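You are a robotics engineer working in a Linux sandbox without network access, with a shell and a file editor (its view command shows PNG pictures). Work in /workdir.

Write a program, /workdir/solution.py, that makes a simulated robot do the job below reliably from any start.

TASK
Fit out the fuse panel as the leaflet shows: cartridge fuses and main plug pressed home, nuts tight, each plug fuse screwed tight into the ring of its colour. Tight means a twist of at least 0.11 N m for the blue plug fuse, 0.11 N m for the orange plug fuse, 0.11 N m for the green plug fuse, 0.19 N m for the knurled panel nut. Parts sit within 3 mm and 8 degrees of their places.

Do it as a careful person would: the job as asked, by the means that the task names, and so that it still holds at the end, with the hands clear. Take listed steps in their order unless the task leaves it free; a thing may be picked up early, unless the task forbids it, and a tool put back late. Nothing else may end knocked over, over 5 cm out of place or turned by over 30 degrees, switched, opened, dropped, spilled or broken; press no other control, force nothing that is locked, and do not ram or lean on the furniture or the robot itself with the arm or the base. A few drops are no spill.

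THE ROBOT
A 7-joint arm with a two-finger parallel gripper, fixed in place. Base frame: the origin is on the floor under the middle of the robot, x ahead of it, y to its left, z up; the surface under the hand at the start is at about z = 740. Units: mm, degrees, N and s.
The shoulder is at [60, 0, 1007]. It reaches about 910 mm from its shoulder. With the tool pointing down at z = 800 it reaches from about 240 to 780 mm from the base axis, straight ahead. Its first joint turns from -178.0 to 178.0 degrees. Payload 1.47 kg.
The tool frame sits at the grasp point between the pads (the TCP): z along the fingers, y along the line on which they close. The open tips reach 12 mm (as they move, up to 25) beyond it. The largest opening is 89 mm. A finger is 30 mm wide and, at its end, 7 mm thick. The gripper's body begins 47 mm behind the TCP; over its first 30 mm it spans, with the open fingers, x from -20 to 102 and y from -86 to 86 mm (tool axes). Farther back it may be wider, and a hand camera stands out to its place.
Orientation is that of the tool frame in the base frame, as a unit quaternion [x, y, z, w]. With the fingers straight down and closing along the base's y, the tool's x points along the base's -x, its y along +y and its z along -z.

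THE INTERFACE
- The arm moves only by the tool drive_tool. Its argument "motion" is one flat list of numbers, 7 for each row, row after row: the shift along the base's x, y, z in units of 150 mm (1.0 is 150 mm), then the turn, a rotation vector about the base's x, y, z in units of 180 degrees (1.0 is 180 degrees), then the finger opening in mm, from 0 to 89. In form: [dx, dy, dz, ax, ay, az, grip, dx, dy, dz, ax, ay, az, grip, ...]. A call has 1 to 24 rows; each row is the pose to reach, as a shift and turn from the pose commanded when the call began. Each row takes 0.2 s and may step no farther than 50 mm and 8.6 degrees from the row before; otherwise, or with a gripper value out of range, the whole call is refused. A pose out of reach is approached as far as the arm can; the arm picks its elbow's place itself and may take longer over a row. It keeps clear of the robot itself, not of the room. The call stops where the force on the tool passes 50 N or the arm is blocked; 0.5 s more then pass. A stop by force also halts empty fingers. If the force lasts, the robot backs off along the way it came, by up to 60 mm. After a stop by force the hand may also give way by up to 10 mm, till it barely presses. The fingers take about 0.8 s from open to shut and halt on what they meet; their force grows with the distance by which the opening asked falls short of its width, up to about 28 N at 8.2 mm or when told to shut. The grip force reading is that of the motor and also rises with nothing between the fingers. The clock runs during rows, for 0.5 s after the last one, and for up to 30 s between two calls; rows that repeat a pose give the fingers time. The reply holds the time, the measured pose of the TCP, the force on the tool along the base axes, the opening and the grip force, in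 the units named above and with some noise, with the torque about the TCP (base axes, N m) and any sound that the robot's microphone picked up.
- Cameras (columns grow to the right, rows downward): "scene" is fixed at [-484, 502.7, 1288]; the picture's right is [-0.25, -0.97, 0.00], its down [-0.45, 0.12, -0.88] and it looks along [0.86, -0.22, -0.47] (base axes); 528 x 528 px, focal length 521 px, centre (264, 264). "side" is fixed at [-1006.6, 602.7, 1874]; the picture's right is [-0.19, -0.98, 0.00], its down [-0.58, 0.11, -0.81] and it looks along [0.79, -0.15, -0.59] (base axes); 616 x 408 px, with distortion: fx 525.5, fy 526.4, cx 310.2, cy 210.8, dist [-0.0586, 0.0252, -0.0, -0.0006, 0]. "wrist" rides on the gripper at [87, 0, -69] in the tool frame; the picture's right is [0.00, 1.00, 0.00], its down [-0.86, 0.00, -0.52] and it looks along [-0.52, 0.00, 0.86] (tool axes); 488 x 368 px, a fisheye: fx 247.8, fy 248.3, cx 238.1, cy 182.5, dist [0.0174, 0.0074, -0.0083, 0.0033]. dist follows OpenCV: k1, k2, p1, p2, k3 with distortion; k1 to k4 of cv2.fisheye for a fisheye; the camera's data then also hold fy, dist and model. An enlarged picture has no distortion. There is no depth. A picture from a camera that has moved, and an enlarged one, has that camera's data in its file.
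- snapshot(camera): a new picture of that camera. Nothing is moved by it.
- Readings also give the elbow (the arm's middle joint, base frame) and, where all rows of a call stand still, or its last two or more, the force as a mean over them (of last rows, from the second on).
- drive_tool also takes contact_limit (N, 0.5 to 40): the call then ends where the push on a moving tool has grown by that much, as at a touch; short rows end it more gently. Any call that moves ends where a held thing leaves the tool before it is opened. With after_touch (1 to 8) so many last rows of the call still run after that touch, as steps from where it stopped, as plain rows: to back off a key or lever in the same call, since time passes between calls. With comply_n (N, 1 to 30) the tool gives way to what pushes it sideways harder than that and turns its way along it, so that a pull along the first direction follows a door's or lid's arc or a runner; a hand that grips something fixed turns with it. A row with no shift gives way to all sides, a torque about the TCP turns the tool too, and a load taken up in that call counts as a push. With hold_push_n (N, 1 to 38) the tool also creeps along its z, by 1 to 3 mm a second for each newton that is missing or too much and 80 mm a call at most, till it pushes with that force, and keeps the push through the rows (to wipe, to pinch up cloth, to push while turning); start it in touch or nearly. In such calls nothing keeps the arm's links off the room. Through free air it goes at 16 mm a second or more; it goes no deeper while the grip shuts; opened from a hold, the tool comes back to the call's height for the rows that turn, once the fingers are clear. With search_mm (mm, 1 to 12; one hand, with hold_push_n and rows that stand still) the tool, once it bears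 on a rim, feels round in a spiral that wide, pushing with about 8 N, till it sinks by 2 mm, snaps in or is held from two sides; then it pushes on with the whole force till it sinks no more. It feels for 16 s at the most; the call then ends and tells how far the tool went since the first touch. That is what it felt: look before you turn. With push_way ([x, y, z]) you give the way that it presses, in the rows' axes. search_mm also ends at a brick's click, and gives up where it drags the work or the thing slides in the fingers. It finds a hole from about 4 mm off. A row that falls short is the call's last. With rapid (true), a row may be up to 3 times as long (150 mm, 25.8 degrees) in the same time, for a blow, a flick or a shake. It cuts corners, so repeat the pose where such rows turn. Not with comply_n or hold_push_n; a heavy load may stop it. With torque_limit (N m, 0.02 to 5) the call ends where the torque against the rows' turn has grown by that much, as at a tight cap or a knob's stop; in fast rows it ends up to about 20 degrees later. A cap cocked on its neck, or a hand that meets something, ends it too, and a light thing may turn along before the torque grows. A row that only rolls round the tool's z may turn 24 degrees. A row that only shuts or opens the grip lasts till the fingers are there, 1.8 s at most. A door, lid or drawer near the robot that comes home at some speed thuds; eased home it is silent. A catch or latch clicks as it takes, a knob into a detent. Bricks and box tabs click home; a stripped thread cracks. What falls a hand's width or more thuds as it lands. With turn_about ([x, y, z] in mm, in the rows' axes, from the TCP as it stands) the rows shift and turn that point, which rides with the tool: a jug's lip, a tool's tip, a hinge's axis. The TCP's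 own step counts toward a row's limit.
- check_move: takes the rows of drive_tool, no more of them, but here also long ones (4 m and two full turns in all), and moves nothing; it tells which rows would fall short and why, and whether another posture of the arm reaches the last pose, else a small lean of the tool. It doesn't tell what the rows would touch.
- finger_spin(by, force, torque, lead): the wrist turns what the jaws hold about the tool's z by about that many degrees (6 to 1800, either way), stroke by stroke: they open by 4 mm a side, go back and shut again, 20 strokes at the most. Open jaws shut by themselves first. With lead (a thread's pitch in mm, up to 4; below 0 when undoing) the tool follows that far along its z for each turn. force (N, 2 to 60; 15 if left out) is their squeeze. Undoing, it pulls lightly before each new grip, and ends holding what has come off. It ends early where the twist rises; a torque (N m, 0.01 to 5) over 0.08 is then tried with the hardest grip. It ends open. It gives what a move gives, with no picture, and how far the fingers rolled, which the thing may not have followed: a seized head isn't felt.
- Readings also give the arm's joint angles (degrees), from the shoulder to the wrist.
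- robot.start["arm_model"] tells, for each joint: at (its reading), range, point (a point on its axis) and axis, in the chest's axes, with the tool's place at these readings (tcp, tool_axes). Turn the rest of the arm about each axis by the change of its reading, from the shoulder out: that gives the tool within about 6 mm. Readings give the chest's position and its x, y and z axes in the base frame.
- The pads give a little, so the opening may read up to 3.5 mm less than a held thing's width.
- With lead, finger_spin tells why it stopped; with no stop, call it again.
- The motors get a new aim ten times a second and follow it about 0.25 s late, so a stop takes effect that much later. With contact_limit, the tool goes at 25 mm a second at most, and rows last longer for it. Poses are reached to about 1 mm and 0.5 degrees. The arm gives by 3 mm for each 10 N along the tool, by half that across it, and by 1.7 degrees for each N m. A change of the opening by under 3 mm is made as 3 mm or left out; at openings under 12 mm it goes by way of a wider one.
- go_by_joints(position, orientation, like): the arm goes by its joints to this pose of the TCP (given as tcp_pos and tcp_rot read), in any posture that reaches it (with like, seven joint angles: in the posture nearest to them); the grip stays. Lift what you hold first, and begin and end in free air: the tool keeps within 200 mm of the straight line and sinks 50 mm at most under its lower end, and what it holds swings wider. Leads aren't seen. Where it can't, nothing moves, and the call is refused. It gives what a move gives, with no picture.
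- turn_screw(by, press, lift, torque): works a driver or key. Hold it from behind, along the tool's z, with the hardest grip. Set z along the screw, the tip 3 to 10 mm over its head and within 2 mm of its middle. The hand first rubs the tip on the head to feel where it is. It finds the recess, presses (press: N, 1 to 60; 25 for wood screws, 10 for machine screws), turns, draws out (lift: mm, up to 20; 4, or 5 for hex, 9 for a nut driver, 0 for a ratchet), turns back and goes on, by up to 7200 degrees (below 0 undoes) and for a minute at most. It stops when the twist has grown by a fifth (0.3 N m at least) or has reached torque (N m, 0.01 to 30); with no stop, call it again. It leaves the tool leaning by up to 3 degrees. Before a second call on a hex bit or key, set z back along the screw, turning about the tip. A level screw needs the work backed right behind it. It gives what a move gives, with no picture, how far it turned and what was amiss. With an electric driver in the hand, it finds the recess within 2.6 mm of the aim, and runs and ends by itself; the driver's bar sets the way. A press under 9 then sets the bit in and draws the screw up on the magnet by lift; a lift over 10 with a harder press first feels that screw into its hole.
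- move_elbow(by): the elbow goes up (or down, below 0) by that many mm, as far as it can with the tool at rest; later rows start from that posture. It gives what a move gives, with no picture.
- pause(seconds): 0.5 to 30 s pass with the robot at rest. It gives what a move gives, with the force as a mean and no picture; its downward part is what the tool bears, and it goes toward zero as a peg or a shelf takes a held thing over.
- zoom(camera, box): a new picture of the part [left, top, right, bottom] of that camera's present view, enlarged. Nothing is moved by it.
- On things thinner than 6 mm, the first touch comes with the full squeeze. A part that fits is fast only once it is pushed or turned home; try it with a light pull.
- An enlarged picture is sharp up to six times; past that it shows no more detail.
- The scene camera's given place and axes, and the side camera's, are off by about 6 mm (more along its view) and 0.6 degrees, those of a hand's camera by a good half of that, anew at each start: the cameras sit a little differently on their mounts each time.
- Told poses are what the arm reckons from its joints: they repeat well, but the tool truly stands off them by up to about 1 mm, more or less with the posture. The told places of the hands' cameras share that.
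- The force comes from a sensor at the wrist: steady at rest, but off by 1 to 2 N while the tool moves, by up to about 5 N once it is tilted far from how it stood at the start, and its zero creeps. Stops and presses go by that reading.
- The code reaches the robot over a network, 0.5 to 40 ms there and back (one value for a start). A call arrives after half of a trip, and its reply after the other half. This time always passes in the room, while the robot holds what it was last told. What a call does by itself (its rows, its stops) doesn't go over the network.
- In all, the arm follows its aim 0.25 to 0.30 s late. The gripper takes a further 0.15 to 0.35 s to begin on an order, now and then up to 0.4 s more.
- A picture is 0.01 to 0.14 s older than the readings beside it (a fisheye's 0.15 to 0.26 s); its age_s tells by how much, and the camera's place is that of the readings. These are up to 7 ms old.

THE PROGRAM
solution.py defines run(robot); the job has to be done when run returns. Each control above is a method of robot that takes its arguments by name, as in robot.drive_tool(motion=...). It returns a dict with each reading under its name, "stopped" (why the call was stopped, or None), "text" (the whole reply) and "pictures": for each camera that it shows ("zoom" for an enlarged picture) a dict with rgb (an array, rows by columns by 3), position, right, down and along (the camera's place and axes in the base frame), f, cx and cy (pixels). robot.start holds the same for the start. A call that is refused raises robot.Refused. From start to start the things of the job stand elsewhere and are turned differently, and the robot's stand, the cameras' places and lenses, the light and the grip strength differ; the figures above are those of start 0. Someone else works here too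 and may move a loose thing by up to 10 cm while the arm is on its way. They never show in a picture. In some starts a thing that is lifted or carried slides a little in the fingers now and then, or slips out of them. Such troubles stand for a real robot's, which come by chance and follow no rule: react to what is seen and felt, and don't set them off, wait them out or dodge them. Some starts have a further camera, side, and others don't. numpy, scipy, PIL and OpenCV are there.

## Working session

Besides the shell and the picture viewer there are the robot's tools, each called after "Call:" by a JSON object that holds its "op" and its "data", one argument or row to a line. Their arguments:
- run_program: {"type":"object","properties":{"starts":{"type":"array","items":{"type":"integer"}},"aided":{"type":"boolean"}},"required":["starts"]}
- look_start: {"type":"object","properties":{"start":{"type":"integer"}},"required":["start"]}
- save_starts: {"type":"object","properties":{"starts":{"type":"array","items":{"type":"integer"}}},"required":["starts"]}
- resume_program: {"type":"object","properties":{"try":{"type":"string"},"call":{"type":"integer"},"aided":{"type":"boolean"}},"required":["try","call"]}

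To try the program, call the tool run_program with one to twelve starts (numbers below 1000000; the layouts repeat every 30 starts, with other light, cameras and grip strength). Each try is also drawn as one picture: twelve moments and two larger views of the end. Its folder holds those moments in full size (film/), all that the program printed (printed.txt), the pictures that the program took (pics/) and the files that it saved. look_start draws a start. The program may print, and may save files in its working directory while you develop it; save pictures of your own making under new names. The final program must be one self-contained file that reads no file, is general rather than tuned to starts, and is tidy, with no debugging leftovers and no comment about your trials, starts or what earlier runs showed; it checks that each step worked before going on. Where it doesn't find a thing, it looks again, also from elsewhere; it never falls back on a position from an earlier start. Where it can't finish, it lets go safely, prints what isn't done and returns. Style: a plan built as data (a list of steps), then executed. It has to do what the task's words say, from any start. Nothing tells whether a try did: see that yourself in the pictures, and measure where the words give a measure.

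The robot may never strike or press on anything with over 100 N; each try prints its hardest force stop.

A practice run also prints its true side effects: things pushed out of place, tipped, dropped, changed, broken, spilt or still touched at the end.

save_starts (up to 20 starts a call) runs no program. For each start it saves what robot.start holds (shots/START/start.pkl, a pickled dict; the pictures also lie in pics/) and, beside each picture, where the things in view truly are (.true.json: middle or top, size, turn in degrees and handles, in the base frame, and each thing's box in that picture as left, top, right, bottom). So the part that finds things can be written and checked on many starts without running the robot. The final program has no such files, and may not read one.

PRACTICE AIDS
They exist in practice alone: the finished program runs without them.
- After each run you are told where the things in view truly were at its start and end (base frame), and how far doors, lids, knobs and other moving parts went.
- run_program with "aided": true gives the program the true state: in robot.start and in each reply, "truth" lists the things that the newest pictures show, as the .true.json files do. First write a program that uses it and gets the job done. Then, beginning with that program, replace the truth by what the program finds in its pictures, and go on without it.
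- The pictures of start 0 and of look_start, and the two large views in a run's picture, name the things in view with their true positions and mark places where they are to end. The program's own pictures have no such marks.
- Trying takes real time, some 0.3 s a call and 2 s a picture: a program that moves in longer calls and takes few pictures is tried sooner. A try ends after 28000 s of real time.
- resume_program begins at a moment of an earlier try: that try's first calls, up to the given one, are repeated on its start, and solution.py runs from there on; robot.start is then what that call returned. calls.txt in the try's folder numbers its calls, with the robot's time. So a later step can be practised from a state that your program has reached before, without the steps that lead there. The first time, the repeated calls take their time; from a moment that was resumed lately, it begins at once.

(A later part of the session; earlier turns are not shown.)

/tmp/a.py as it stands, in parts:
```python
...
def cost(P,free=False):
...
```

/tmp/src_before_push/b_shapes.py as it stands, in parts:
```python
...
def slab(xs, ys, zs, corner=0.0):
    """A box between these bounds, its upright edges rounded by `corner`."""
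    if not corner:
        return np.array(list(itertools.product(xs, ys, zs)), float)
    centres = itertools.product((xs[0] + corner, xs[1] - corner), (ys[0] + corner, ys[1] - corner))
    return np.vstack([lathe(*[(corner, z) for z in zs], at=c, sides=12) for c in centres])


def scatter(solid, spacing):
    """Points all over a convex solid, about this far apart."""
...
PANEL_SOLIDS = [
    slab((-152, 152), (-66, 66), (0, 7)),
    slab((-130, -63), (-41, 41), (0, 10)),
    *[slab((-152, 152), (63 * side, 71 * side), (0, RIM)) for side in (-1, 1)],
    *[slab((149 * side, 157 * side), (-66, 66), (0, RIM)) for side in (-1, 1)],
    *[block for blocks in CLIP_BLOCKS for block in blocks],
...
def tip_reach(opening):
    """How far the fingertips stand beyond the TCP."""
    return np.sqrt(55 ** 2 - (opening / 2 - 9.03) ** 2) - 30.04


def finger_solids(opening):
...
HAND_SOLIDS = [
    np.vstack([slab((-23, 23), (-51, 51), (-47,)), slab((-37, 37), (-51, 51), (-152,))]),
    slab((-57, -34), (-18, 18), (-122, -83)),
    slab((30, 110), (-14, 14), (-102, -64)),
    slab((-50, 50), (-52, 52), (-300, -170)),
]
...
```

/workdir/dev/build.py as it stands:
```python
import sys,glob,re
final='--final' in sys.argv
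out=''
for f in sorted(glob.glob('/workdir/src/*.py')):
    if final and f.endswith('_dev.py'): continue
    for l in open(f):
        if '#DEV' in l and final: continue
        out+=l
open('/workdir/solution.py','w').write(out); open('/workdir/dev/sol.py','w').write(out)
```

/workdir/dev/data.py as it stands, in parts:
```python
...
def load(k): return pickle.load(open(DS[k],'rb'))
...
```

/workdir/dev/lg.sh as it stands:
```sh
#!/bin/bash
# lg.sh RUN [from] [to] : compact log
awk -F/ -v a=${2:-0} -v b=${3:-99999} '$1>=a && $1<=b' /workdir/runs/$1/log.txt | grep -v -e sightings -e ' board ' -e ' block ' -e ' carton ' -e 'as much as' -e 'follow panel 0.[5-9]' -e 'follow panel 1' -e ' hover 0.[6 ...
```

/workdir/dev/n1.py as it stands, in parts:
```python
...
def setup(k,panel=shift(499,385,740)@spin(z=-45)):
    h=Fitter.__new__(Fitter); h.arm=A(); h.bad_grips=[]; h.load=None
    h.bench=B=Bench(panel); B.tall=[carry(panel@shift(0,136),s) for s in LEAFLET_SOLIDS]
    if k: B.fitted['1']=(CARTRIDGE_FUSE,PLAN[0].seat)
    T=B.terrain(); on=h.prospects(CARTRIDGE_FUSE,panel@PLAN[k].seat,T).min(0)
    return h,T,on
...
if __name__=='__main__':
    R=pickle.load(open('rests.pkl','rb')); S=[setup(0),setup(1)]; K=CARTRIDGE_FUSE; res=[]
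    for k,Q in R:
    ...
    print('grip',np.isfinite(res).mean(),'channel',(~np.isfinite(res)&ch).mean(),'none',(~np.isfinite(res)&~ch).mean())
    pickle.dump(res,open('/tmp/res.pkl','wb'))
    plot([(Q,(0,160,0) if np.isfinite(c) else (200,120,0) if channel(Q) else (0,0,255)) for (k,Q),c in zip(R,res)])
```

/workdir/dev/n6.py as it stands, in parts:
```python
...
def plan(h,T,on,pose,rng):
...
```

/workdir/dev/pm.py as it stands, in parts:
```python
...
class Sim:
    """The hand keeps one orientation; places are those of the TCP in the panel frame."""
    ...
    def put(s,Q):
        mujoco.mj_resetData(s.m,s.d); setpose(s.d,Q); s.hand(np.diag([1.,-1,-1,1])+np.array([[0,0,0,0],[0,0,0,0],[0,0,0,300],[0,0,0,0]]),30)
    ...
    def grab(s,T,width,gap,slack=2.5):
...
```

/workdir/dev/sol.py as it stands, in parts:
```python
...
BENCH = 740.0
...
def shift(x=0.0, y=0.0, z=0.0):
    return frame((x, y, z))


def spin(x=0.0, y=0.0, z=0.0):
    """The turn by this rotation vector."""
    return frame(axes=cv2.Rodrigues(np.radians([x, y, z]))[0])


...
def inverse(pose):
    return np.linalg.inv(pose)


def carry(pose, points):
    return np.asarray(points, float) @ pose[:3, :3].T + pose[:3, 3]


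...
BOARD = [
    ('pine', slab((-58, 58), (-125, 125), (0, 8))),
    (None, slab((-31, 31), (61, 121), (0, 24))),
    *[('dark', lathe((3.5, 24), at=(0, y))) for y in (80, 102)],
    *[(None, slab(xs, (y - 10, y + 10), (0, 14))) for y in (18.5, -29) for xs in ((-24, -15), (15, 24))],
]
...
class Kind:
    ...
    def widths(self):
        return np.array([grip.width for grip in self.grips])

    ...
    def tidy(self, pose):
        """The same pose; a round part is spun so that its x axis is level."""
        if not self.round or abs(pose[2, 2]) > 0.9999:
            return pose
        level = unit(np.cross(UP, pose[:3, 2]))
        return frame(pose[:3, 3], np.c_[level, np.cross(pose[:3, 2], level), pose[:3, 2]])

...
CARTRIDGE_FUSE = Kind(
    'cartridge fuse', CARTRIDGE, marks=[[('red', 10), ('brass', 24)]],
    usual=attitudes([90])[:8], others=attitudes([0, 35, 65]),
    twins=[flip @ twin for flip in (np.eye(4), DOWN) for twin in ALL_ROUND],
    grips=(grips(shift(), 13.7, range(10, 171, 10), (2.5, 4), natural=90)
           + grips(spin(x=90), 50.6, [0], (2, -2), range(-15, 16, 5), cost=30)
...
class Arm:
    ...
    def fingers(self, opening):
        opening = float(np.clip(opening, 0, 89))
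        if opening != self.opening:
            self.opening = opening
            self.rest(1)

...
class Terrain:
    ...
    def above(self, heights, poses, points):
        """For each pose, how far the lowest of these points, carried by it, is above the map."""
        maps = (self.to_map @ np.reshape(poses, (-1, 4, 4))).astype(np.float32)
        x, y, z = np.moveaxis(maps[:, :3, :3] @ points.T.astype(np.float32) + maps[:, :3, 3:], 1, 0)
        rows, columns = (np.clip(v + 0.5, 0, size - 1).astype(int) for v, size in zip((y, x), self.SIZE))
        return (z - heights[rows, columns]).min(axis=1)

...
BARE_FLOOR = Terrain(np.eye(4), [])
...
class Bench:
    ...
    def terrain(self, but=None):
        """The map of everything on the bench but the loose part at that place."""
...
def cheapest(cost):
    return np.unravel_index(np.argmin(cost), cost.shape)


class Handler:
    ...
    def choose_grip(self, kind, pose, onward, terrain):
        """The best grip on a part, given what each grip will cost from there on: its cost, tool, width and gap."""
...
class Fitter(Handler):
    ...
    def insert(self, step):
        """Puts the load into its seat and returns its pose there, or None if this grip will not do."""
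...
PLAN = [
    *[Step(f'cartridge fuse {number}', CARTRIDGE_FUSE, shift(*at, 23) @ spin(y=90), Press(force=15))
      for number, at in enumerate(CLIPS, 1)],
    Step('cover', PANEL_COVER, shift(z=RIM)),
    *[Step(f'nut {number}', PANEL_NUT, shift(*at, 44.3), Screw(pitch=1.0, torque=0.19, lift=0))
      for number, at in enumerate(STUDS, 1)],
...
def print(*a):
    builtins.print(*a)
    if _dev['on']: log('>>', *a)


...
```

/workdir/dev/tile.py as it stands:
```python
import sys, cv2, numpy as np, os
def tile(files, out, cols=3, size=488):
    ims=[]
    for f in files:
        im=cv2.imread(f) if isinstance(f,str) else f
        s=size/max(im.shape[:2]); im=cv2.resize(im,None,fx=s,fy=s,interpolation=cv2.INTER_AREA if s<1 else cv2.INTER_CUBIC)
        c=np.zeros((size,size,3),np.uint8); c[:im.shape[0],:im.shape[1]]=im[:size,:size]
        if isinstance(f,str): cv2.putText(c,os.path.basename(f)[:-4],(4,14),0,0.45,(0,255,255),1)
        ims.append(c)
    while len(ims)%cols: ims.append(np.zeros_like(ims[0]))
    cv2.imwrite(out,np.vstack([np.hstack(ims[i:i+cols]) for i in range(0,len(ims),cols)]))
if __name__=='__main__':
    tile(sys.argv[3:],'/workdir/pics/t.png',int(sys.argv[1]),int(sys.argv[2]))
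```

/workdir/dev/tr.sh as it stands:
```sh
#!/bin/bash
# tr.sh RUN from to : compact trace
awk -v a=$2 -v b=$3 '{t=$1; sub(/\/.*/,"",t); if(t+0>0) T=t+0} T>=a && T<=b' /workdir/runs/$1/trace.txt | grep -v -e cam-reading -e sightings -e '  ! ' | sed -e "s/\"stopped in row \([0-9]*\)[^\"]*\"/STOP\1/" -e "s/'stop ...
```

```bash
cd /workdir; bash dev/lg.sh 029_start32 90 10000 190 | grep -v "inspect\|hover\|follow" | head -90; ls runs/029_start32 | head -50 | tr '\n' ' '
```

```text
152 drops [] /workdir/runs/029_start32
152 ===== cartridge fuse 1 0
152 cover roughly 0.40 [375. 275. 743.] -38.00
163 search panel 0.55 [497.07 389.01 770.]
178 search panel 0.49 [497.02 391.84 770.]
196 calibrated 0.82 [1.29 3.82 -5.67 0.09 0.34 0.11] [498.43 385.72 740.33] -45.01
196 cover 0.50 0.86 [-1.68 -168.61 0.3 -0.4 -0.08 7.29]
218 sits 0.46 -0.52 0.21
231 pressed 15 height -0.84 snaps 0
236 pressed 25 height -0.94 snaps 0
246 sits 0.19 -0.13 0.06
246 ===== cartridge fuse 2 0
254 examine cartridge fuse 0.94 at [-92.2 -39.3 19.4] tilt 100.1
258 examine cartridge fuse 0.93 at [-91.5 -39.5 18.1] tilt 99.7
258 grip cost 293.21 onward 160.00 width 13.70 gap 16 pitch 70.00 posture [439.39 -37.21 33.18 28.56]
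268 >> cartridge fuse 2: the fingers met something
268 ===== cartridge fuse 2 1
286 cover 0.49 0.85 [-2.22 -168.83 0.2 -0.08 -0.13 7.37]
308 examine cartridge fuse 0.90 at [-90.1 -39.6 20.] tilt 80.3
312 examine cartridge fuse 0.89 at [-90.9 -39.5 18.8] tilt 80.3
312 grip cost 340.20 onward 160.00 width 13.70 gap 16 pitch 70.00 posture [439.56 -37.3 33.19 28.59]
322 >> cartridge fuse 2: the fingers met something
322 ===== cartridge fuse 2 2
341 cover 0.49 0.85 [-1.51 -168.78 0.08 -0.28 -0.11 7.21]
361 examine cartridge fuse 0.93 at [-92.6 -39.3 19.3] tilt 100.0
365 examine cartridge fuse 0.93 at [-91.8 -39.3 18.1] tilt 99.9
365 grip cost 468.55 onward 160.00 width 13.70 gap 16 pitch 70.00 posture [438.62 -37.18 33.33 28.61]
375 >> cartridge fuse 2: the fingers met something
375 ===== cartridge fuse 2 3
391 cover 0.50 0.85 [-2.16 -168.47 0.32 -0.32 -0.13 7.4]
412 examine cartridge fuse 0.92 at [-92.1 -39.9 19.2] tilt 100.3
416 examine cartridge fuse 0.93 at [-91.5 -39.9 18.3] tilt 99.8
416 grip cost 458.99 onward 160.00 width 13.70 gap 8 pitch 70.00 posture [439.31 -37.14 33.21 28.55]
428 >> cartridge fuse 2: the fingers met something
428 ===== cartridge fuse 2 4
444 cover 0.48 0.85 [-1.95 -169.33 0.25 0.03 -0.09 7.45]
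464 examine cartridge fuse 0.87 at [-89.8 -39.4 19.9] tilt 80.3
468 examine cartridge fuse 0.88 at [-90.8 -39.4 18.4] tilt 80.3
468 grip cost 553.79 onward 170.00 width 13.70 gap 5 pitch 50.00 posture [599.81 142.06 30.29 16.36]
481 >> cartridge fuse 2: the fingers met something
481 ===== cartridge fuse 2 5
501 cover 0.48 0.84 [-1.47 -168.68 0.22 -0.1 -0.05 7.22]
521 examine cartridge fuse 0.94 at [-92.4 -39.5 19.5] tilt 80.0
525 examine cartridge fuse 0.94 at [-91.7 -39.5 18.2] tilt 80.3
525 grip cost 492.45 onward 160.00 width 13.70 gap 16 pitch 70.00 posture [439.21 -36.99 33.16 28.48]
534 >> cartridge fuse 2: the fingers met something
534 ===== cartridge fuse 2 6
551 cover 0.50 0.86 [-2.14 -168.76 0.27 -0.34 -0.07 7.38]
571 examine cartridge fuse 0.93 at [-92.3 -39.3 19.3] tilt 79.9
575 examine cartridge fuse 0.91 at [-91.7 -39.4 18.5] tilt 99.9
575 grip cost 598.98 onward 170.00 width 13.70 gap 5 pitch 50.00 posture [594.03 142. 30.09 16.31]
575 draw out 0 [5.19 -6.09 0.] [0.27 -0.32 -0.91] [-0.59 0.69 -0.42] [9.96 -0. 30.56]
585 touched [1.18 0.38 1.27]
587 drawn [3.61 -0.14 -1.41] [0.6 4.9 3.2]
588 >> cartridge fuse 2: the cartridge fuse cannot be gripped where it lies
588 ===== cartridge fuse 2 7
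606 cover 0.48 0.85 [-2.45 -168.95 0.33 0.01 -0.09 7.38]
620 unwind [88.9, -14.5, -40.6, 127.9, -10.3, 63.6, -14.4]
630 examine cartridge fuse 0.92 at [-91.8 -40. 19.4] tilt 100.0
634 examine cartridge fuse 0.90 at [-90.9 -40.1 18.1] tilt 99.8
634 grip cost 310.22 onward 160.00 width 13.70 gap 8 pitch 70.00 posture [442.21 -38.76 33.25 29.11]
645 >> cartridge fuse 2: the fingers met something
645 ===== cartridge fuse 2 8
662 cover 0.49 0.84 [-2.16 -168.69 0.21 -0.25 -0.06 7.28]
681 examine cartridge fuse 0.92 at [-91.8 -40.1 19.5] tilt 100.1
685 examine cartridge fuse 0.93 at [-91.1 -40.1 18.4] tilt 99.8
685 grip cost 358.95 onward 160.00 width 13.70 gap 8 pitch 70.00 posture [442.31 -38.75 33.22 29.08]
698 rest 90 9.81
702 in hand cartridge fuse 0.92 0.92 [0.1 0.2 -0.04 0.66 -0.75 -1.81] held [-29.75 1.12 19.12] at [-210. -49.1 34.9] tilt 89.6
702 rest 90 5.57
705 set down at [-210.5 -49.5 15.9] tilt 90.2
712 examine cartridge fuse 0.00 at [-121.7 -22.1 35.4] tilt 36.2
715 combed 0.00 at [-117.8 -31.2 10.8] tilt 33.4
715 combed 0.29 at [-117.9 28.8 36.4] tilt 32.4
715 combed 0.33 at [-105.3 28.1 28.9] tilt 56.2
715 combed 0.00 at [-77.6 -33.7 12.2] tilt 35.0
715 combed 0.80 at [-95.6 22.5 15.4] tilt 88.7
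715 combed 0.86 at [-96.9 25.3 22.1] tilt 88.3
720 examine cartridge fuse 0.99 at [-207.1 -48.2 13.9] tilt 90.0
723 examine cartridge fuse 0.95 at [-207.3 -47.6 15.1] tilt 90.3
723 grip cost -2.44 onward -4.73 width 13.70 gap 16 pitch 90.00 posture [487.43 -12.45 0.3 0.06]
736 >> cartridge fuse 2: the fingers met something
736 ===== cartridge fuse 2 9
752 cover 0.49 0.84 [-2.27 -168.62 0.4 -0.43 -0.14 7.35]
770 combed 0.00 at [-121.1 -26.7 24.2] tilt 31.1
770 combed 0.59 at [-113.9 21.6 49.7] tilt 96.3
770 combed 0.43 at [-111.4 25. 25.9] tilt 38.2
770 combed 0.00 at [-111.5 -31.4 2.8] tilt 33.0
770 combed 0.69 at [-96. 26.1 20.9] tilt 89.5
770 combed 0.67 at [-92.3 26.8 15.3] tilt 87.6
calls.txt d001_196_panel.jpg d003_218_panel.jpg d004_218_fuse.jpg d005_246_panel.jpg d006_246_fuse.jpg d007_251_panel.jpg d008_251_fuse.jpg d009_254_fuse.jpg d010_258_fuse.jpg d011_264_fuse.jpg d012_286_panel.jpg d014_305_panel.jpg d015_305_fuse.jpg d016_308_fuse.jpg d017_312_fuse.jpg d018_318_fuse.jpg d019_341_panel.jpg d021_358_panel.jpg d022_358_fuse.jpg d023_361_fuse.jpg d024_365_fuse.jpg d025_371_fuse.jpg d026_391_panel.jpg d028_410_panel.jpg d029_410_fuse.jpg d030_412_fuse.jpg d031_416_fuse.jpg d032_422_fuse.jpg d033_444_panel.jpg d035_461_panel.jpg d036_461_fuse.jpg d037_464_fuse.jpg d038_468_fuse.jpg d039_476_fuse.jpg d040_501_panel.jpg d042_519_panel.jpg d043_519_fuse.jpg d044_521_fuse.jpg d045_525_fuse.jpg d046_531_fuse.jpg d047_551_panel.jpg d049_569_panel.jpg d050_569_fuse.jpg d051_571_fuse.jpg d052_575_fuse.jpg d053_606_panel.jpg d055_627_panel.jpg d056_627_fuse.jpg d057_630_fuse.jpg 
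```

```bash
cd /workdir; bash dev/tr.sh 029_start32 258 269 200; echo; bash dev/tr.sh 029_start32 634 646 200 | tail -7; echo; bash dev/tr.sh 029_start32 723 737 200; bash dev/lg.sh 029_start32 775 10000 190 | grep -v "inspect\|follow\|combed\|cover" | head -30; python3 dev/tile.py 1 1400 runs/029_start32/d010_258_fuse.jpg runs/029_start32/d011_264_fuse.jpg
```

```text
258/167 examine cartridge fuse 0.93 at [-91.5 -39.5 18.1] tilt 99.7
258/168 grip cost 293.21 onward 160.00 width 13.70 gap 16 pitch 70.00 posture [439.39 -37.21 33.18 28.56]
 261.0 1 p [414.9 429.6 855.] lag [0.35 0.86 -0.22] F [0.2 0.3 -0.2] Mz 0.0 w 29.7 q [42 24 10 105 -5 52 13] 
 263.9 11 p [425.3 410.2 833.1] lag [0.23 0.48 -0.49] F [0.8 0.1 -0.3] Mz 0.08 w 29.7 q [10 25 32 119 35 35 -74] 
264/176 hover 0.94 [0.01 0.25 0.01]
 266.0 3 {c: 5} p [418.6 428.2 804.5] lag [0.43 -0.04 0.01] F [0.6 0.5 -0.1] Mz 0.07 w 29.7 q [13 30 32 118 34 30 -74] 
 267.6 5 {c: 4} p [417.6 432. 798.3] lag [-1.44 3.25 -5.84] F [1.0 1.3 1.3] Mz 0.11 w 29.7 q [13 31 32 117 34 29 -74] [STOP5]
268/180 >> cartridge fuse 2: the fingers met something
268/180 ===== cartridge fuse 2 1
 268.5 2 p [417.6 431.8 798.3] lag [0. 0.2 0.] F [0.8 1.8 1.9] Mz 0.1 w 29.7 q [13 31 32 117 34 29 -74] 

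639/846 hover 0.95 [-0.16 0.14 0.01]
 641.3 3 {c: 5} p [418.3 427.1 804.9] lag [0.19 0.33 0.13] F [0.9 0.4 -0.4] Mz 0.11 w 21.6 q [26 27 17 116 44 36 -81] 
 642.8 5 {c: 4} p [415.6 434.6 793.] lag [-0.05 0.34 -0.44] F [0.3 0.7 -0.2] Mz 0.06 w 21.6 q [26 29 18 115 44 34 -81] 
 644.6 6 {c: 4} p [414.6 437. 788.8] lag [-0.82 1.48 -2.66] F [0.4 0.7 0.0] Mz 0.1 w 21.6 q [28 30 17 115 45 34 -82] [STOP6]
645/856 >> cartridge fuse 2: the fingers met something
645/856 ===== cartridge fuse 2 8
 645.6 2 p [414.6 437. 788.8] lag [0. 0. 0.] F [0.3 0.9 -0.2] Mz 0.09 w 21.6 q [28 30 17 115 45 34 -82] 

 723.2 12 p [319.1 476.7 847.8] lag [0.25 -0.86 -0.27] F [0.4 0.6 0.2] Mz 0.01 w 69.1 q [87 16 -26 125 16 27 50] 
723/1010 examine cartridge fuse 0.95 at [-207.3 -47.6 15.1] tilt 90.3
723/1011 grip cost -2.44 onward -4.73 width 13.70 gap 16 pitch 90.00 posture [487.43 -12.45 0.3 0.06]
 726.0 1 p [319.1 476.7 847.7] lag [0.25 -0.86 -0.17] F [0.5 0.6 -0.1] Mz 0.02 w 29.2 q [87 16 -26 125 16 27 50] 
 726.9 0 elbow p [319.1 476.7 847.7] lag [0.25 -0.86 -0.17] F [0.3 0.7 0.3] Mz 0.01 w 29.2 q [87 16 -26 125 16 27 50] ['out of reach approached as far as the arm can: row 1']
 730.3 14 p [318.8 499.2 832.8] lag [0.22 -0.33 0.06] F [0.7 0.1 -0.1] Mz 0.01 w 29.2 q [72 27 -10 104 6 50 -16] 
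730/1020 hover 0.96 [0.06 -0.07 0.]
 732.3 3 {c: 5} p [318.5 498.6 800.] lag [0.76 -0.3 -0.08] F [0.2 0.3 0.3] Mz 0.02 w 29.2 q [73 30 -11 105 8 46 -17] 
 734.1 6 {c: 4} p [319.2 498.8 784.9] lag [0.57 -0.54 -0.11] F [0.3 0.4 -0.4] Mz 0.02 w 29.2 q [72 32 -11 106 8 44 -18] 
 735.5 5 {c: 4} p [319.1 499.2 784.] lag [0.47 -1.22 -6.25] F [0.5 0.1 1.0] Mz 0.02 w 29.2 q [72 32 -11 105 8 44 -18] [STOP4]
736/1027 >> cartridge fuse 2: the fingers met something
736/1027 ===== cartridge fuse 2 9
 736.4 2 p [319.1 499.2 784.] lag [0. 0. 0.] F [0.4 0.0 0.9] Mz 0.03 w 29.2 q [72 32 -11 105 8 44 -18] 
778 examine cartridge fuse 0.79 at [-97.2 25.7 23.2] tilt 89.6
781 examine cartridge fuse 0.99 at [-206.9 -48. 13.7] tilt 89.9
784 examine cartridge fuse 0.97 at [-207. -47.7 14.3] tilt 89.6
784 grip cost 15.91 onward -4.73 width 13.70 gap 16 pitch 90.00 posture [487.96 167.63 0.44 0.09]
800 >> cartridge fuse 2: the fingers met something
800 ===== cartridge fuse 2 10
831 unwind [84.0, -13.7, -36.0, 128.1, -9.1, 63.0, -15.5]
845 examine cartridge fuse 0.96 at [-206.7 -47.6 13.8] tilt 90.1
849 examine cartridge fuse 0.97 at [-207.4 -47.6 14.8] tilt 90.3
849 grip cost 45.78 onward -4.73 width 13.70 gap 16 pitch 90.00 posture [487.64 -12.37 0.32 0.07]
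858 >> cartridge fuse 2: the fingers met something
858 ===== cartridge fuse 2 11
896 examine cartridge fuse 0.76 at [-102. 25.1 29.7] tilt 91.8
900 examine cartridge fuse 0.76 at [-97.5 25.3 23.3] tilt 89.9
902 examine cartridge fuse 0.99 at [-207.3 -49. 13.3] tilt 90.1
906 examine cartridge fuse 0.97 at [-207.5 -47.9 15.3] tilt 90.2
906 grip cost 58.63 onward 1.69 width 50.60 gap 16 pitch 90.00 posture [484.18 79.12 0.21 0.04]
918 >> cartridge fuse 2: the fingers met something
924 >> not done: cartridge fuse 2
```

View /workdir/runs/029_start32/d010_258_fuse.jpg

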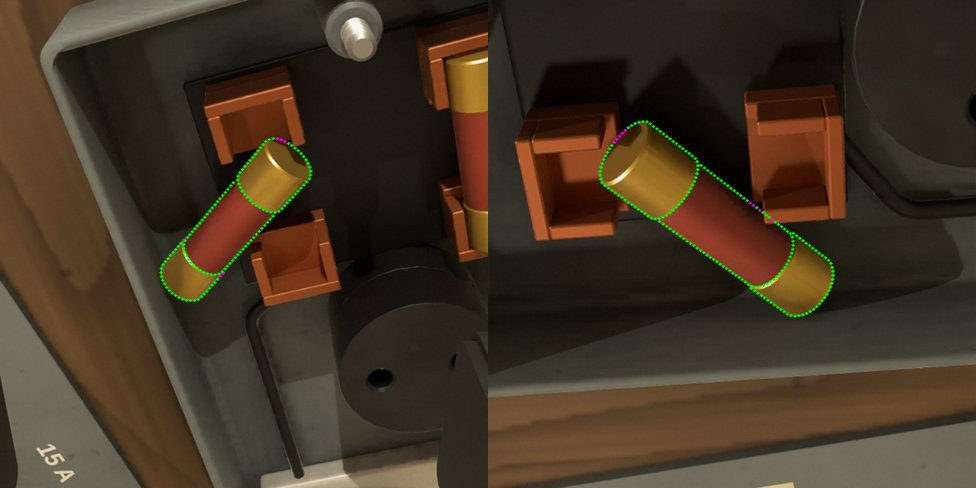

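```bash
cd /workdir; sed -n 80,165p src/f_bench.py; sed -n 100,161p src/b_shapes.py; ls runs/029_start32 | grep "_72[0-9]_\|_730"
```

```text
        log('wall', distance, slope, 'leaflet', six(inverse(self.panel) @ leaflet))  #DEV

    def map_things(self, views):
        """Finds the low things that the hand has to keep clear of."""
        for name, shape, sign, height, headings in (
                ('board', BOARD, BOARD_SIGN, 21, range(-30, 31, 5)),
                ('block', BLOCK, standing_on(None, BLOCK, 15), 22, range(-42, 45, 7)),
                ('carton', CARTON, standing_on('wood', CARTON, 15), 19, range(-90, 90, 12))):
            score, pose = best_match([self.chart(views, height)], sign, headings)
            guesses = [pose @ shift(z=-height)] if score > 0.25 else []
            guesses += [self.things[name][1]] if name in self.things else []
            if guesses:
                pose, fit = max((refine(shape, guess, views, LEVEL, (12, 8, 5, 3, 2)) for guess in guesses),
                                key=lambda entry: entry[1])
                if fit > 0.5 or name not in self.things:
                    self.things[name] = (shape, pose)
                log(name, score, fit, six(inverse(self.panel) @ pose))  #DEV

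    def find_cover(self, views):
        """Finds the loose cover, on the bench, on the case or leaning against it."""
        sign = standing_on(None, COVER_PLATE, 18)
        score, pose = max((best_match([self.chart(views, height, 5)], sign, range(0, 360, 8))
                           for height in (3, 22, COVER_TOP + 8)), key=lambda entry: entry[0])
        pose, fit = max((refine(COVER, pose @ spin(x=tilt) @ shift(z=-3), views, (8, 8, 20, 6, 6, 5),
                                (12, 9, 6, 4, 2, 1.5)) for tilt in (0, -20, 20)), key=lambda entry: entry[1])
        self.cover = pose if fit > 0.4 else None
        log('cover', score, fit, six(inverse(self.panel) @ pose))  #DEV

    def spot_parts(self, views):
        """Lists the places that look like loose parts. What a surer kind explains counts for less."""
        taken = [(kind, (self.panel @ pose)[:3, 3]) for kind, pose in self.fitted.values()]
        self.sightings = []
        for kind in KINDS:
            chart = self.chart(views, 0.7 * kind.stature + 5, 2.5)
            others = [sighting.point for sighting in self.sightings if sighting.contrast > 0.2]
            for rank, marks in enumerate(kind.marks):
                for contrast, point in sorted(chart.blobs(marks), key=lambda blob: -blob[0])[:6]:
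                    known = [at for other, at in taken if other is kind or at[2] > BENCH + COVER_TOP]
                    known += [sighting.point for sighting in self.sightings if sighting.kind is kind]
                    if not near(point, known, 24) and carry(inverse(self.panel), point)[0] > -540:
                        doubt = (rank + within_outline(point, self.panel) + near(point, others, 24)
                                 + 2 * near(point, self.barren, 15))
                        self.sightings.append(Sighting(kind, point, contrast * 0.3 ** doubt))
        log('sightings', [(s.kind.name[:5], round(float(s.contrast), 2), *carry(inverse(self.panel), s.point)[:2].round().astype(int).tolist()) for s in self.sightings if s.contrast > .12])  #DEV

    def map_spots(self, views):
        """Lists the places where a part might be set down."""
        chart = self.chart(views, 0)
        wood = chart.mean('wood', np.ones((17, 17)))
        x, y, _ = np.moveaxis(carry(inverse(self.panel), chart.points[::5, ::5]), 2, 0)
        chosen = (x > -410) & (x < 340) & (y > -180) & (y < 95)
        self.spots = [(self.panel @ shift(*at), share)
                      for *at, share in zip(x[chosen], y[chosen], wood[::5, ::5][chosen])]

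    def is_fitted(self, point):
        return any(np.linalg.norm(carry(self.panel, pose[:3, 3]) - point) < 12 for _, pose in self.fitted.values())

    def forget(self, point):
        self.sightings = [sighting for sighting in self.sightings if not near(sighting.point, [point], 28)]

    def terrain(self, but=None):
        """The map of everything on the bench but the loose part at that place."""
        solids = self.tall + [carry(self.panel, solid) for solid in PANEL_SOLIDS]
        solids += [carry(pose, points) for shape, pose in self.things.values() for _, points in shape]
        placed = [(kind, self.panel @ pose) for kind, pose in self.fitted.values()]
        if self.cover is not None and (but is None or not near(but, [self.cover[:3, 3]], 20)):
            placed.append((PANEL_COVER, self.cover))
        solids += [carry(pose, points) for kind, pose in placed for _, points in kind.shape]
        floor = Terrain(self.panel, solids)
        loose = [lathe((seen.kind.marks[0][0][1] + 5, floor.rest_point(seen.point, seen.kind)[2] + seen.kind.stature / 2),
                       at=seen.point[:2], sides=12) for seen in self.sightings
                 if seen.contrast > 0.12 and not within_outline(seen.point, self.panel)
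                 and (but is None or not near(but, [seen.point], 28))]
        return Terrain(self.panel, solids, loose)


def within_outline(point, pose):
    """Whether the point lies over the panel, or the cover, at this pose."""
    return bool(np.all(np.abs(carry(inverse(pose), point)[:2]) < (152, 66)))


def near(point, others, distance):
    return any(np.hypot(*(point - other)[:2]) < distance for other in others)
    ('black', lathe((21.25, -7), (21.25, 0.8), (19.75, 2.3))),
    ('ruddy', np.vstack([slab((-18.8, 18.8), (-5.9, 5.9), (3.3, 20.5), 2),
                         slab((-17.3, 17.3), (-4.4, 4.4), (22.2,), 1)])),
]


def plug_fuse(colour):
    return [('brass', lathe((4.5, -18), (9.8, -15), (12.9, -12), (12.9, 3.8))),
            (colour, lathe((16.3, 3.8), (16.3, 16.5), (15.1, 18))),
            ('label', lathe((9.6, 18.3)))]


BOARD = [
    ('pine', slab((-58, 58), (-125, 125), (0, 8))),
    (None, slab((-31, 31), (61, 121), (0, 24))),
    *[('dark', lathe((3.5, 24), at=(0, y))) for y in (80, 102)],
    *[(None, slab(xs, (y - 10, y + 10), (0, 14))) for y in (18.5, -29) for xs in ((-24, -15), (15, 24))],
]
BOARD_SIGN = [(None, slab((-50, 50), (-70, 60), (0,))),
              *[piece for y in (18.5, -29) for piece in moved(CARTRIDGE, shift(0, y, 21) @ spin(y=90))]]
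BLOCK = [
    ('pine', slab((-58, 58), (-62, 62), (0, 22))),
    *[('dark', lathe((13.5, 22), at=at)) for at in itertools.product((-30, 30), (-32, 32))],
]
CARTON = [('navy', slab((-42.5, 42.5), (-20, 20), (0, 19))), ('light', slab((-37, 37), (-14, 14), (19,)))]
LEAFLET = [('label', np.vstack([slab((-210, 210), (0,), (0,)), slab((-210, 210), (134,), (265,))]))]
LEAFLET_FOOT = [('grey', slab((-207, 207), (0, 16), (0,))), ('wood', slab((-230, 230), (-18, -2), (0,)))]
LEAFLET_BODY = np.vstack([LEAFLET[0][1], slab((-210, 210), (193,), (0,))])
LEAFLET_SOLIDS = [slab((-212, 212), (y - 2, 195), (2 * y + 10,)) for y in range(0, 135, 5)]


def tip_reach(opening):
    """How far the fingertips stand beyond the TCP."""
    return np.sqrt(55 ** 2 - (opening / 2 - 9.03) ** 2) - 30.04


def finger_solids(opening):
    inner, tip = opening / 2, tip_reach(opening)
    knee_y, knee_z = 55 + 0.35 * opening, -45 - 0.28 * opening
    end = slab((-15, 15), (inner, inner + 7), (tip, tip - 8))
    blade = slab((-15, 15), (inner, inner + 13.5), (tip - 8, tip - 38))
    link = np.vstack([slab((-13, 13), (inner + 2, inner + 18), (tip - 40,)),
                      slab((-13, 13), (knee_y,), (knee_z - 8, knee_z + 8)),
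                      slab((-13, 13), (15,), (-70,))])
    return [solid * (1, side, 1) for solid in (end, blade, link) for side in (-1, 1)]


PALM = np.vstack([slab((-23, 23), (-51, 51), (-47,)), slab((-27, 27), (-51, 51), (-75,))])
HAND_SOLIDS = [
    np.vstack([slab((-23, 23), (-51, 51), (-47,)), slab((-37, 37), (-51, 51), (-152,))]),
    slab((-57, -34), (-18, 18), (-122, -83)),
    slab((30, 110), (-14, 14), (-102, -64)),
    slab((-50, 50), (-52, 52), (-300, -170)),
]


@cache
def hand_cloud(opening):
    """Points on the two pads, and on the rest of the hand."""
    fingers = finger_solids(opening)
    return (np.vstack([scatter(solid, 6) for solid in fingers[:4]]),
            np.vstack([scatter(solid, 22) for solid in fingers[4:] + HAND_SOLIDS]))
d076_720_fuse.jpg
d077_723_fuse.jpg
d078_730_fuse.jpg
```

```bash
cd /workdir; grep -n "board" runs/029_start32/log.txt | head -4 | cut -c1-150; cat > dev/n9.py <<'EOF'
from n1 import *
from scipy.spatial import ConvexHull
h,T,on=setup(1,shift(498.43,385.72,740.33)@spin(z=-45.01)); P=h.bench.panel; K=CARTRIDGE_FUSE
h.arm.stance=np.r_[0,0,0,0,0,13.]
for yaw in (131,-49):
  Q=shift(-91.5,-39.5,18.1)@spin(z=yaw)@spin(y=80.3 if yaw>0 else 99.7)
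  print(carry(Q,((0,0,25),(0,0,-25))))
c,tool,w,g=h.choose_grip(K,K.tidy(P@Q),on,T); print(c,tool[:3,3],g,(inverse(P)@tool)[:3,:3])
for back,gap in ((6.8,16),(3.1,8)):
  t=inverse(P)@tool@shift(z=-back)
  for i,s in enumerate(finger_solids(w+gap)+HAND_SOLIDS):
    pts=carry(t,scatter(s,1.5)); best=[]
    for j,so in enumerate(PANEL_SOLIDS+[carry(Q,K.points),carry(PLAN[0].seat,K.points)]):
        if j<len(PANEL_SOLIDS): so=np.vstack([so,so*(1,1,0)])
        eq=ConvexHull(so,qhull_options='QJ').equations; d=(pts@eq[:,:3].T+eq[:,3]).max(1); best.append((round(d.min(),1),j,pts[d.argmin()].round()))
    print(back,i,sorted(best,key=lambda e:e[0])[:2])
EOF
cd dev; python3 n9.py; sed -n 40,78p ../src/b_shapes.py
```

```text
11:196/70 board 0.34 0.17 [-91.86  10.94  -0.    -0.    -0.     9.63]
35:286/214 board 0.33 0.21 [-90.07  13.97  -0.     0.    -0.     7.13]
49:341/317 board 0.33 0.26 [-92.64  12.03  -0.    -0.    -0.     7.24]
63:391/416 board 0.33 0.27 [-92.12  12.58   0.     0.     0.     6.85]
[[-107.67  -20.9    22.31]
 [ -75.33  -58.1    13.89]]
[[ -75.33  -58.1    13.89]
 [-107.67  -20.9    22.31]]
293.41498433798466 [413.64 439.1  786.56] 16 [[-0.5   0.7  -0.51]
 [ 0.72  0.67  0.21]
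 [ 0.48 -0.26 -0.84]]
6.8 0 [(np.float64(3.5), 13, array([-110.,  -39.,   29.])), (np.float64(8.4), 35, array([-110.,  -39.,   28.]))]
6.8 1 [(np.float64(0.2), 11, array([-80., -16.,  25.])), (np.float64(3.5), 10, array([-84., -15.,  18.]))]
6.8 2 [(np.float64(9.0), 13, array([-106.,  -41.,   35.])), (np.float64(11.4), 2, array([-111.,  -52.,   45.]))]
6.8 3 [(np.float64(0.5), 11, array([-79., -15.,  25.])), (np.float64(4.4), 19, array([-66., -16.,  39.]))]
6.8 4 [(np.float64(28.8), 2, array([-92., -47.,  63.])), (np.float64(37.3), 11, array([-92., -47.,  63.]))]
6.8 5 [(np.float64(13.5), 29, array([-57., -14.,  50.])), (np.float64(14.1), 19, array([-57., -14.,  50.]))]
6.8 6 [(np.float64(30.5), 29, array([-23., -16.,  67.])), (np.float64(31.1), 19, array([-23., -16.,  67.]))]
6.8 7 [(np.float64(53.2), 17, array([-11., -70.,  89.])), (np.float64(53.2), 24, array([-11., -70.,  89.]))]
6.8 8 [(np.float64(70.9), 32, array([-67.,  -6., 116.])), (np.float64(79.8), 29, array([-67.,  -6., 116.]))]
6.8 9 [(np.float64(111.3), 34, array([ 53., -60., 157.])), (np.float64(120.2), 29, array([ 53., -60., 157.]))]
3.1 0 [(np.float64(1.1), 13, array([-113.,  -32.,   27.])), (np.float64(3.9), 35, array([-109.,  -36.,   23.]))]
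3.1 1 [(np.float64(3.9), 35, array([-94., -20.,  19.])), (np.float64(4.4), 10, array([-87., -17.,  19.]))]
3.1 2 [(np.float64(6.0), 13, array([-108.,  -41.,   31.])), (np.float64(6.3), 35, array([-105.,  -37.,   30.]))]
3.1 3 [(np.float64(0.3), 11, array([-79., -16.,  26.])), (np.float64(6.2), 10, array([-80., -14.,  21.]))]
3.1 4 [(np.float64(24.4), 2, array([-91., -44.,  58.])), (np.float64(32.9), 11, array([-91., -44.,  58.]))]
3.1 5 [(np.float64(11.8), 19, array([-62., -16.,  48.])), (np.float64(11.8), 28, array([-62., -16.,  48.]))]
3.1 6 [(np.float64(27.4), 29, array([-25., -15.,  64.])), (np.float64(28.0), 19, array([-25., -15.,  64.]))]
3.1 7 [(np.float64(50.1), 17, array([-13., -69.,  86.])), (np.float64(50.1), 24, array([-13., -69.,  86.]))]
3.1 8 [(np.float64(67.8), 32, array([-69.,  -6., 113.])), (np.float64(76.7), 29, array([-69.,  -6., 113.]))]
3.1 9 [(np.float64(108.2), 34, array([ 51., -60., 154.])), (np.float64(117.1), 29, array([ 51., -60., 154.]))]

SOCKETS = [(35, 32), (90, 32), (35, -32), (90, -32)]
STUDS = [(-137, 0), (137, 0)]
CLIPS = [(-96.6, 26.1), (-96.6, -26.1)]
MAIN_SOCKET = (-45, 0)
CLEARING = -62  # where a cartridge that lies along a side wall has room for a finger at either end
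RIM, SOCKET_TOP, COVER_TOP, STUD_TOP = 34.0, 36.0, 37.0, 45.5

CLIP_BLOCKS = [[carry(shift(x, y) @ spin(z=turn), slab((inner, 29), (-10.1, 10.1), heights))
                for inner, heights in ((14, (10, 15)), (17, (25.5,)))] for x, y in CLIPS for turn in (0, 180)]
PANEL_CASE = [
    ('grey', slab((-151.7, 151.7), (-65.8, 65.8), (0, RIM), 6)),
    ('dark', slab((-149.5, 149.5), (-63.2, 63.2), (RIM - 0.3,), 3)),
    ('light', slab((11, 114.2), (-57.9, 57.9), (4, 15))),
    *[('copper', np.vstack(blocks)) for blocks in CLIP_BLOCKS],
    *[(None, lathe((18.7, 15), (18.7, SOCKET_TOP), at=at)) for at in SOCKETS],
    (None, lathe((22, 10), (22, SOCKET_TOP), at=MAIN_SOCKET)),
]
PANEL_TOPS = [
    *[piece for at in SOCKETS for piece in (('light', lathe((18.9, SOCKET_TOP), at=at)),
                                            ('dark', lathe((13.4, SOCKET_TOP - 1), at=at)))],
    (None, lathe((22, SOCKET_TOP), at=MAIN_SOCKET)),
    *[('dark', lathe((3.1, SOCKET_TOP + 0.6), at=(MAIN_SOCKET[0], y))) for y in (-11, 11)],
    *[(None, lathe((radius, RIM - 1), (radius, top), at=at))
      for at in STUDS for radius, top in ((6, RIM), (3.2, STUD_TOP))],
]
PANEL = PANEL_CASE + PANEL_TOPS
PANEL_SOLIDS = [
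    slab((-152, 152), (-66, 66), (0, 7)),
    slab((-130, -63), (-41, 41), (0, 10)),
    *[slab((-152, 152), (63 * side, 71 * side), (0, RIM)) for side in (-1, 1)],
    *[slab((149 * side, 157 * side), (-66, 66), (0, RIM)) for side in (-1, 1)],
    *[block for blocks in CLIP_BLOCKS for block in blocks],
    *[points for look, points in PANEL[2:] if look != 'copper'],
]

COVER_PLATE = [
    ('grey', slab((-152.1, 152.1), (-66.1, 66.1), (0, 3), 6)),
    ('light', slab((-130.3, -73.3), (20, 56.2), (3,))),
```

```bash
cd /workdir; grep -n -A16 "^def scatter" src/*.py; cat > dev/n10.py <<'EOF'
from n1 import *
import pm, collections
K=CARTRIDGE_FUSE
R=pickle.load(open('rests.pkl','rb')); res=pickle.load(open('/tmp/res.pkl','rb'))
S=[setup(0),setup(1)]; sims=[pm.Sim(0),pm.Sim(1)]; C=collections.Counter(); t0=time.time(); tt=0; rows=[]
for n,(k,Q) in enumerate(R):
    if (np.isfinite(res[n]) and res[n]<60) or n%2!=int(sys.argv[1]): continue
    rng=np.random.default_rng(n); h,T,on=S[k]; P=h.bench.panel; s=sims[k]; s.put(Q); h.bad_grips=[]
    pose=K.tidy(P@shift(*rng.normal(0,.5,3))@s.part); t1=time.time()
    c,tool,w,g=h.choose_grip(K,pose,on,T); E=inverse(P)@shift(*rng.normal(0,.5,3)); tt+=time.time()-t1
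    r=s.grab(E@tool,w,g) if np.isfinite(c) else 'none'
    C[(min(int(c//140),4) if np.isfinite(c) else 9,r)]+=1
print(sorted(C.items()),time.time()-t0,tt)
EOF
cd dev; (python3 n10.py 0 > /tmp/o0.txt &); python3 n10.py 1; sleep 8; cat /tmp/o0.txt
```

```text
src/b_shapes.py:21:def scatter(solid, spacing):
src/b_shapes.py-22-    """Points all over a convex solid, about this far apart."""
src/b_shapes.py-23-    corners = solid[np.unique(np.round(solid / spacing * 1.5), axis=0, return_index=True)[1]]
src/b_shapes.py-24-    shares = np.linspace(0, 1, int(np.ptp(solid, axis=0).max() / spacing * 1.5) + 2)[:, None, None, None]
src/b_shapes.py-25-    points = np.vstack([corners, (corners + shares * (corners[:, None] - corners)).reshape(-1, 3)])
src/b_shapes.py-26-    kept = np.unique(np.round(points / spacing), axis=0, return_index=True)[1]
src/b_shapes.py-27-    return np.vstack([corners, points[kept[kept >= len(corners)]]])
src/b_shapes.py-28-
src/b_shapes.py-29-
src/b_shapes.py-30-def moved(shape, pose, plain=False):
src/b_shapes.py-31-    return [(None if plain else look, carry(pose, points)) for look, points in shape]
src/b_shapes.py-32-
src/b_shapes.py-33-
src/b_shapes.py-34-def standing_on(look, shape, margin):
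src/b_shapes.py-35-    """The shape with a rim of its surroundings."""
src/b_shapes.py-36-    points = np.vstack([points for _, points in shape])
src/b_shapes.py-37-    low, high = points.min(0) - margin, points.max(0) + margin
[((0, 'ok'), 40), ((0, 'stuck'), 1), ((0, 'width'), 2), ((1, 'met'), 1), ((1, 'ok'), 30), ((1, 'width'), 1), ((2, 'met'), 1), ((2, 'ok'), 8), ((3, 'met'), 1), ((3, 'ok'), 2), ((3, 'width'), 1), ((4, 'met'), 1), ((9, 'none'), 25)] 64.21932315826416 53.519163846969604
[((0, 'lost'), 1), ((0, 'met'), 1), ((0, 'ok'), 53), ((0, 'stuck'), 1), ((0, 'width'), 1), ((1, 'met'), 2), ((1, 'ok'), 26), ((1, 'stuck'), 1), ((2, 'ok'), 6), ((2, 'stuck'), 1), ((3, 'ok'), 5), ((9, 'none'), 25)] 68.20482277870178 56.38969111442566
```

```bash
cd /workdir; sed -n 1,20p src/b_shapes.py; cat > /tmp/e6.py <<'EOF'
import sys; sys.path.insert(0,'/workdir/dev'); from ed import sub
sub('b','''            np.vstack([scatter(solid, 22) for solid in fingers[4:] + HAND_SOLIDS]))
''','''            np.vstack([scatter(solid, 22) for solid in fingers[4:] + HAND_SOLIDS]))


@cache
def pad_track(opening):
    """Dense points all over what the pads sweep as they come in along the fingers."""
    across, tip = np.linspace(-15, 15, 21), tip_reach(opening)
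    track = np.vstack([slab(across, opening / 2 + np.linspace(0, thickness, 5), tip - np.arange(start, end, 2))
                       for thickness, start, end in ((7, 0, 8), (13.5, 8, 60))])
    return np.vstack([track, track * (1, -1, 1)])
''')
sub('e','''

BARE_FLOOR''','''
    def grazing(self, tool, opening):
        """The cost of corners that the pads may catch on their way in, which only a closer check shows."""
        track = pad_track(round(opening))
        return sum(cost for heights, cost in ((self.tight, 60), (self.bare, 300))
                   if self.above(heights, tool, track)[0] < 0.3)


BARE_FLOOR''')
sub('g','''        gap, grip, twin = cheapest(cost)
''','''        checked = set()
        while (best := cheapest(cost)) not in checked:
            checked.add(best)
            gap, grip, twin = best
            cost[best] += terrain.grazing(tools[grip, twin], widths[grip] + gaps[gap])
        gap, grip, twin = best
''')
EOF
python3 /tmp/e6.py; python3 dev/build.py; cd dev; python3 n9.py 2>&1 | sed -n 5,9p; (python3 n10.py 0 > /tmp/o0.txt &); python3 n10.py 1; sleep 8; cat /tmp/o0.txt
```

```text
# ---------------------------------------------------------------- shapes
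# A shape is a list of convex pieces (look, corner points), painted in this order.

def lathe(*profile, at=(0, 0), sides=32):
    """A body of revolution through these (radius, height) pairs."""
    turn = np.arange(sides) * 2 * np.pi / sides
    return np.vstack([np.c_[at[0] + r * np.cos(turn), at[1] + r * np.sin(turn), np.full(sides, z)]
                      for r, z in profile])


def slab(xs, ys, zs, corner=0.0):
    """A box between these bounds, its upright edges rounded by `corner`."""
    if not corner:
        return np.array(list(itertools.product(xs, ys, zs)), float)
    centres = itertools.product((xs[0] + corner, xs[1] - corner), (ys[0] + corner, ys[1] - corner))
    return np.vstack([lathe(*[(corner, z) for z in zs], at=c, sides=12) for c in centres])


653.4149843379846 [413.64 439.1  786.56] 16 [[-0.5   0.7  -0.51]
 [ 0.72  0.67  0.21]
 [ 0.48 -0.26 -0.84]]
6.8 0 [(np.float64(3.5), 13, array([-110.,  -39.,   29.])), (np.float64(8.4), 35, array([-110.,  -39.,   28.]))]
6.8 1 [(np.float64(0.2), 11, array([-80., -16.,  25.])), (np.float64(3.5), 10, array([-84., -15.,  18.]))]
[((0, 'ok'), 38), ((0, 'stuck'), 1), ((0, 'width'), 2), ((1, 'ok'), 32), ((2, 'met'), 1), ((2, 'ok'), 7), ((3, 'ok'), 3), ((3, 'width'), 1), ((4, 'met'), 1), ((4, 'ok'), 3), ((9, 'none'), 25)] 66.25596785545349 55.335620403289795
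[((0, 'lost'), 1), ((0, 'ok'), 47), ((0, 'stuck'), 3), ((0, 'width'), 4), ((1, 'ok'), 31), ((2, 'ok'), 6), ((3, 'ok'), 1), ((4, 'ok'), 5), ((9, 'none'), 25)] 71.38280653953552 59.23602795600891
```

```bash
cd /workdir; grep -m2 "board" runs/028_start32/log.txt | cut -c1-150; cat > /tmp/e5.py <<'EOF'
import sys; sys.path.insert(0,'/workdir/dev'); from ed import sub
sub('z',"    if 'attempts' in plan:","""    if 'board' in plan:
        begin = fitter.begin
        def spy_begin():
            begin(); x, y, yaw = plan['board']; fitter.bench.things['board'] = (BOARD, shift(x, y, BENCH) @ spin(z=yaw))
        fitter.begin = spy_begin
    if 'attempts' in plan:""")
EOF
python3 /tmp/e5.py; python3 dev/build.py; echo '{"*":{"resume":true,"board":[269,509,-45],"only":["cartridge fuse 1","cartridge fuse 2"]}}' > dev/drops.json
```

```text
49/126 board 0.51 0.88 [-249.85  -75.86   -0.      0.     -0.      0.08]
166/281 board 0.33 0.95 [-250.31  -73.73   -0.     -0.     -0.     -0.04]
```

Call:
{"op": "resume_program", "data": {
  "try": "028_start32",
  "call": 88
}}

```text
start 32: the program ran to its end; ended at 817 s after 413 calls; force stops 0; side effects: none; picture: runs/030_start32/film.png
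truly, at the start (base frame, mm): panel cover middle [378.0, 267.0, 751.0], turned -38.0 degrees; cartridge fuse middle [248.0, 489.0, 761.0], turned -45.0 degrees; cartridge fuse middle [282.0, 523.0, 761.0], turned -45.0 degrees; knurled panel nut middle [189.0, 362.0, 747.0], turned 38.0 degrees; knurled panel nut middle [169.0, 566.0, 747.0], turned -173.0 degrees; blue plug fuse middle [701.0, 87.0, 758.0], turned -140.0 degrees; orange plug fuse middle [751.0, 128.0, 758.0], turned -14.0 degrees; green plug fuse middle [567.0, 78.0, 758.0], turned -114.0 degrees; blue plug fuse middle [712.0, 227.0, 758.0], turned -20.0 degrees; main plug middle [485.0, 610.0, 762.0], turned -119.0 degrees; fuse panel middle [499.0, 385.0, 763.0], turned -45.0 degrees; fuse parts board middle [269.0, 509.0, 752.0], turned -45.0 degrees
truly, at the end (base frame, mm): panel cover middle [378.0, 267.0, 751.0], turned -38.0 degrees; cartridge fuse middle [412.0, 435.0, 763.0], turned -45.0 degrees; cartridge fuse middle [449.0, 472.0, 763.0], turned -45.0 degrees; knurled panel nut middle [189.0, 362.0, 747.0], turned 38.0 degrees; knurled panel nut middle [169.0, 566.0, 747.0], turned -173.0 degrees; blue plug fuse middle [701.0, 87.0, 758.0], turned -140.0 degrees; orange plug fuse middle [751.0, 128.0, 758.0], turned -14.0 degrees; green plug fuse middle [567.0, 78.0, 758.0], turned -114.0 degrees; blue plug fuse middle [712.0, 227.0, 758.0], turned -20.0 degrees; main plug middle [485.0, 610.0, 762.0], turned -119.0 degrees; fuse panel middle [499.0, 385.0, 763.0], turned -45.0 degrees; fuse parts board middle [270.0, 510.0, 752.0], turned -45.0 degrees; drilled fuse block middle [622.0, 156.0, 751.0], turned -45.0 degrees; fuse panel leaflet middle [741.0, 478.0, 873.0],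 turned -57.0 degrees
truly, parts that move: green mailer right inner wall turns from 90 (shut) to 0 (open) degrees: -0 at the start, -0 to -0 on the way, -0 at the end; green mailer right wall top turns from 90 (shut) to 0 (open) degrees: -0 at the start, -0 to -0 on the way, -0 at the end; green mailer right outer wall turns from 90 (shut) to 0 (open) degrees: -0 at the start, -0 to -0 on the way, -0 at the end; green mailer right front ear turns from 90 (shut) to 0 (open) degrees: -0 at the start, -0 to -0 on the way, -0 at the end; green mailer right lid wing turns from 90 (shut) to 0 (open) degrees: 0 at the start, 0 to 0 on the way, 0 at the end; green mailer right back ear turns from 90 (shut) to 0 (open) degrees: 0 at the start, 0 to 0 on the way, 0 at the end
done: cartridge fuse 1
cartridge fuse 2: the cartridge fuse cannot be gripped where it lies
cartridge fuse 2: the fingers met something
cartridge fuse 2: the cartridge fuse cannot be gripped where it lies
cartridge fuse 2: the fingers met something
cartridge fuse 2: the fingers met something
cartridge fuse 2: the fingers met something
cartridge fuse 2: the fingers met something
cartridge fuse 2: the fingers met something
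cartridge fuse 2: the fingers met something
done: cartridge fuse 2
```

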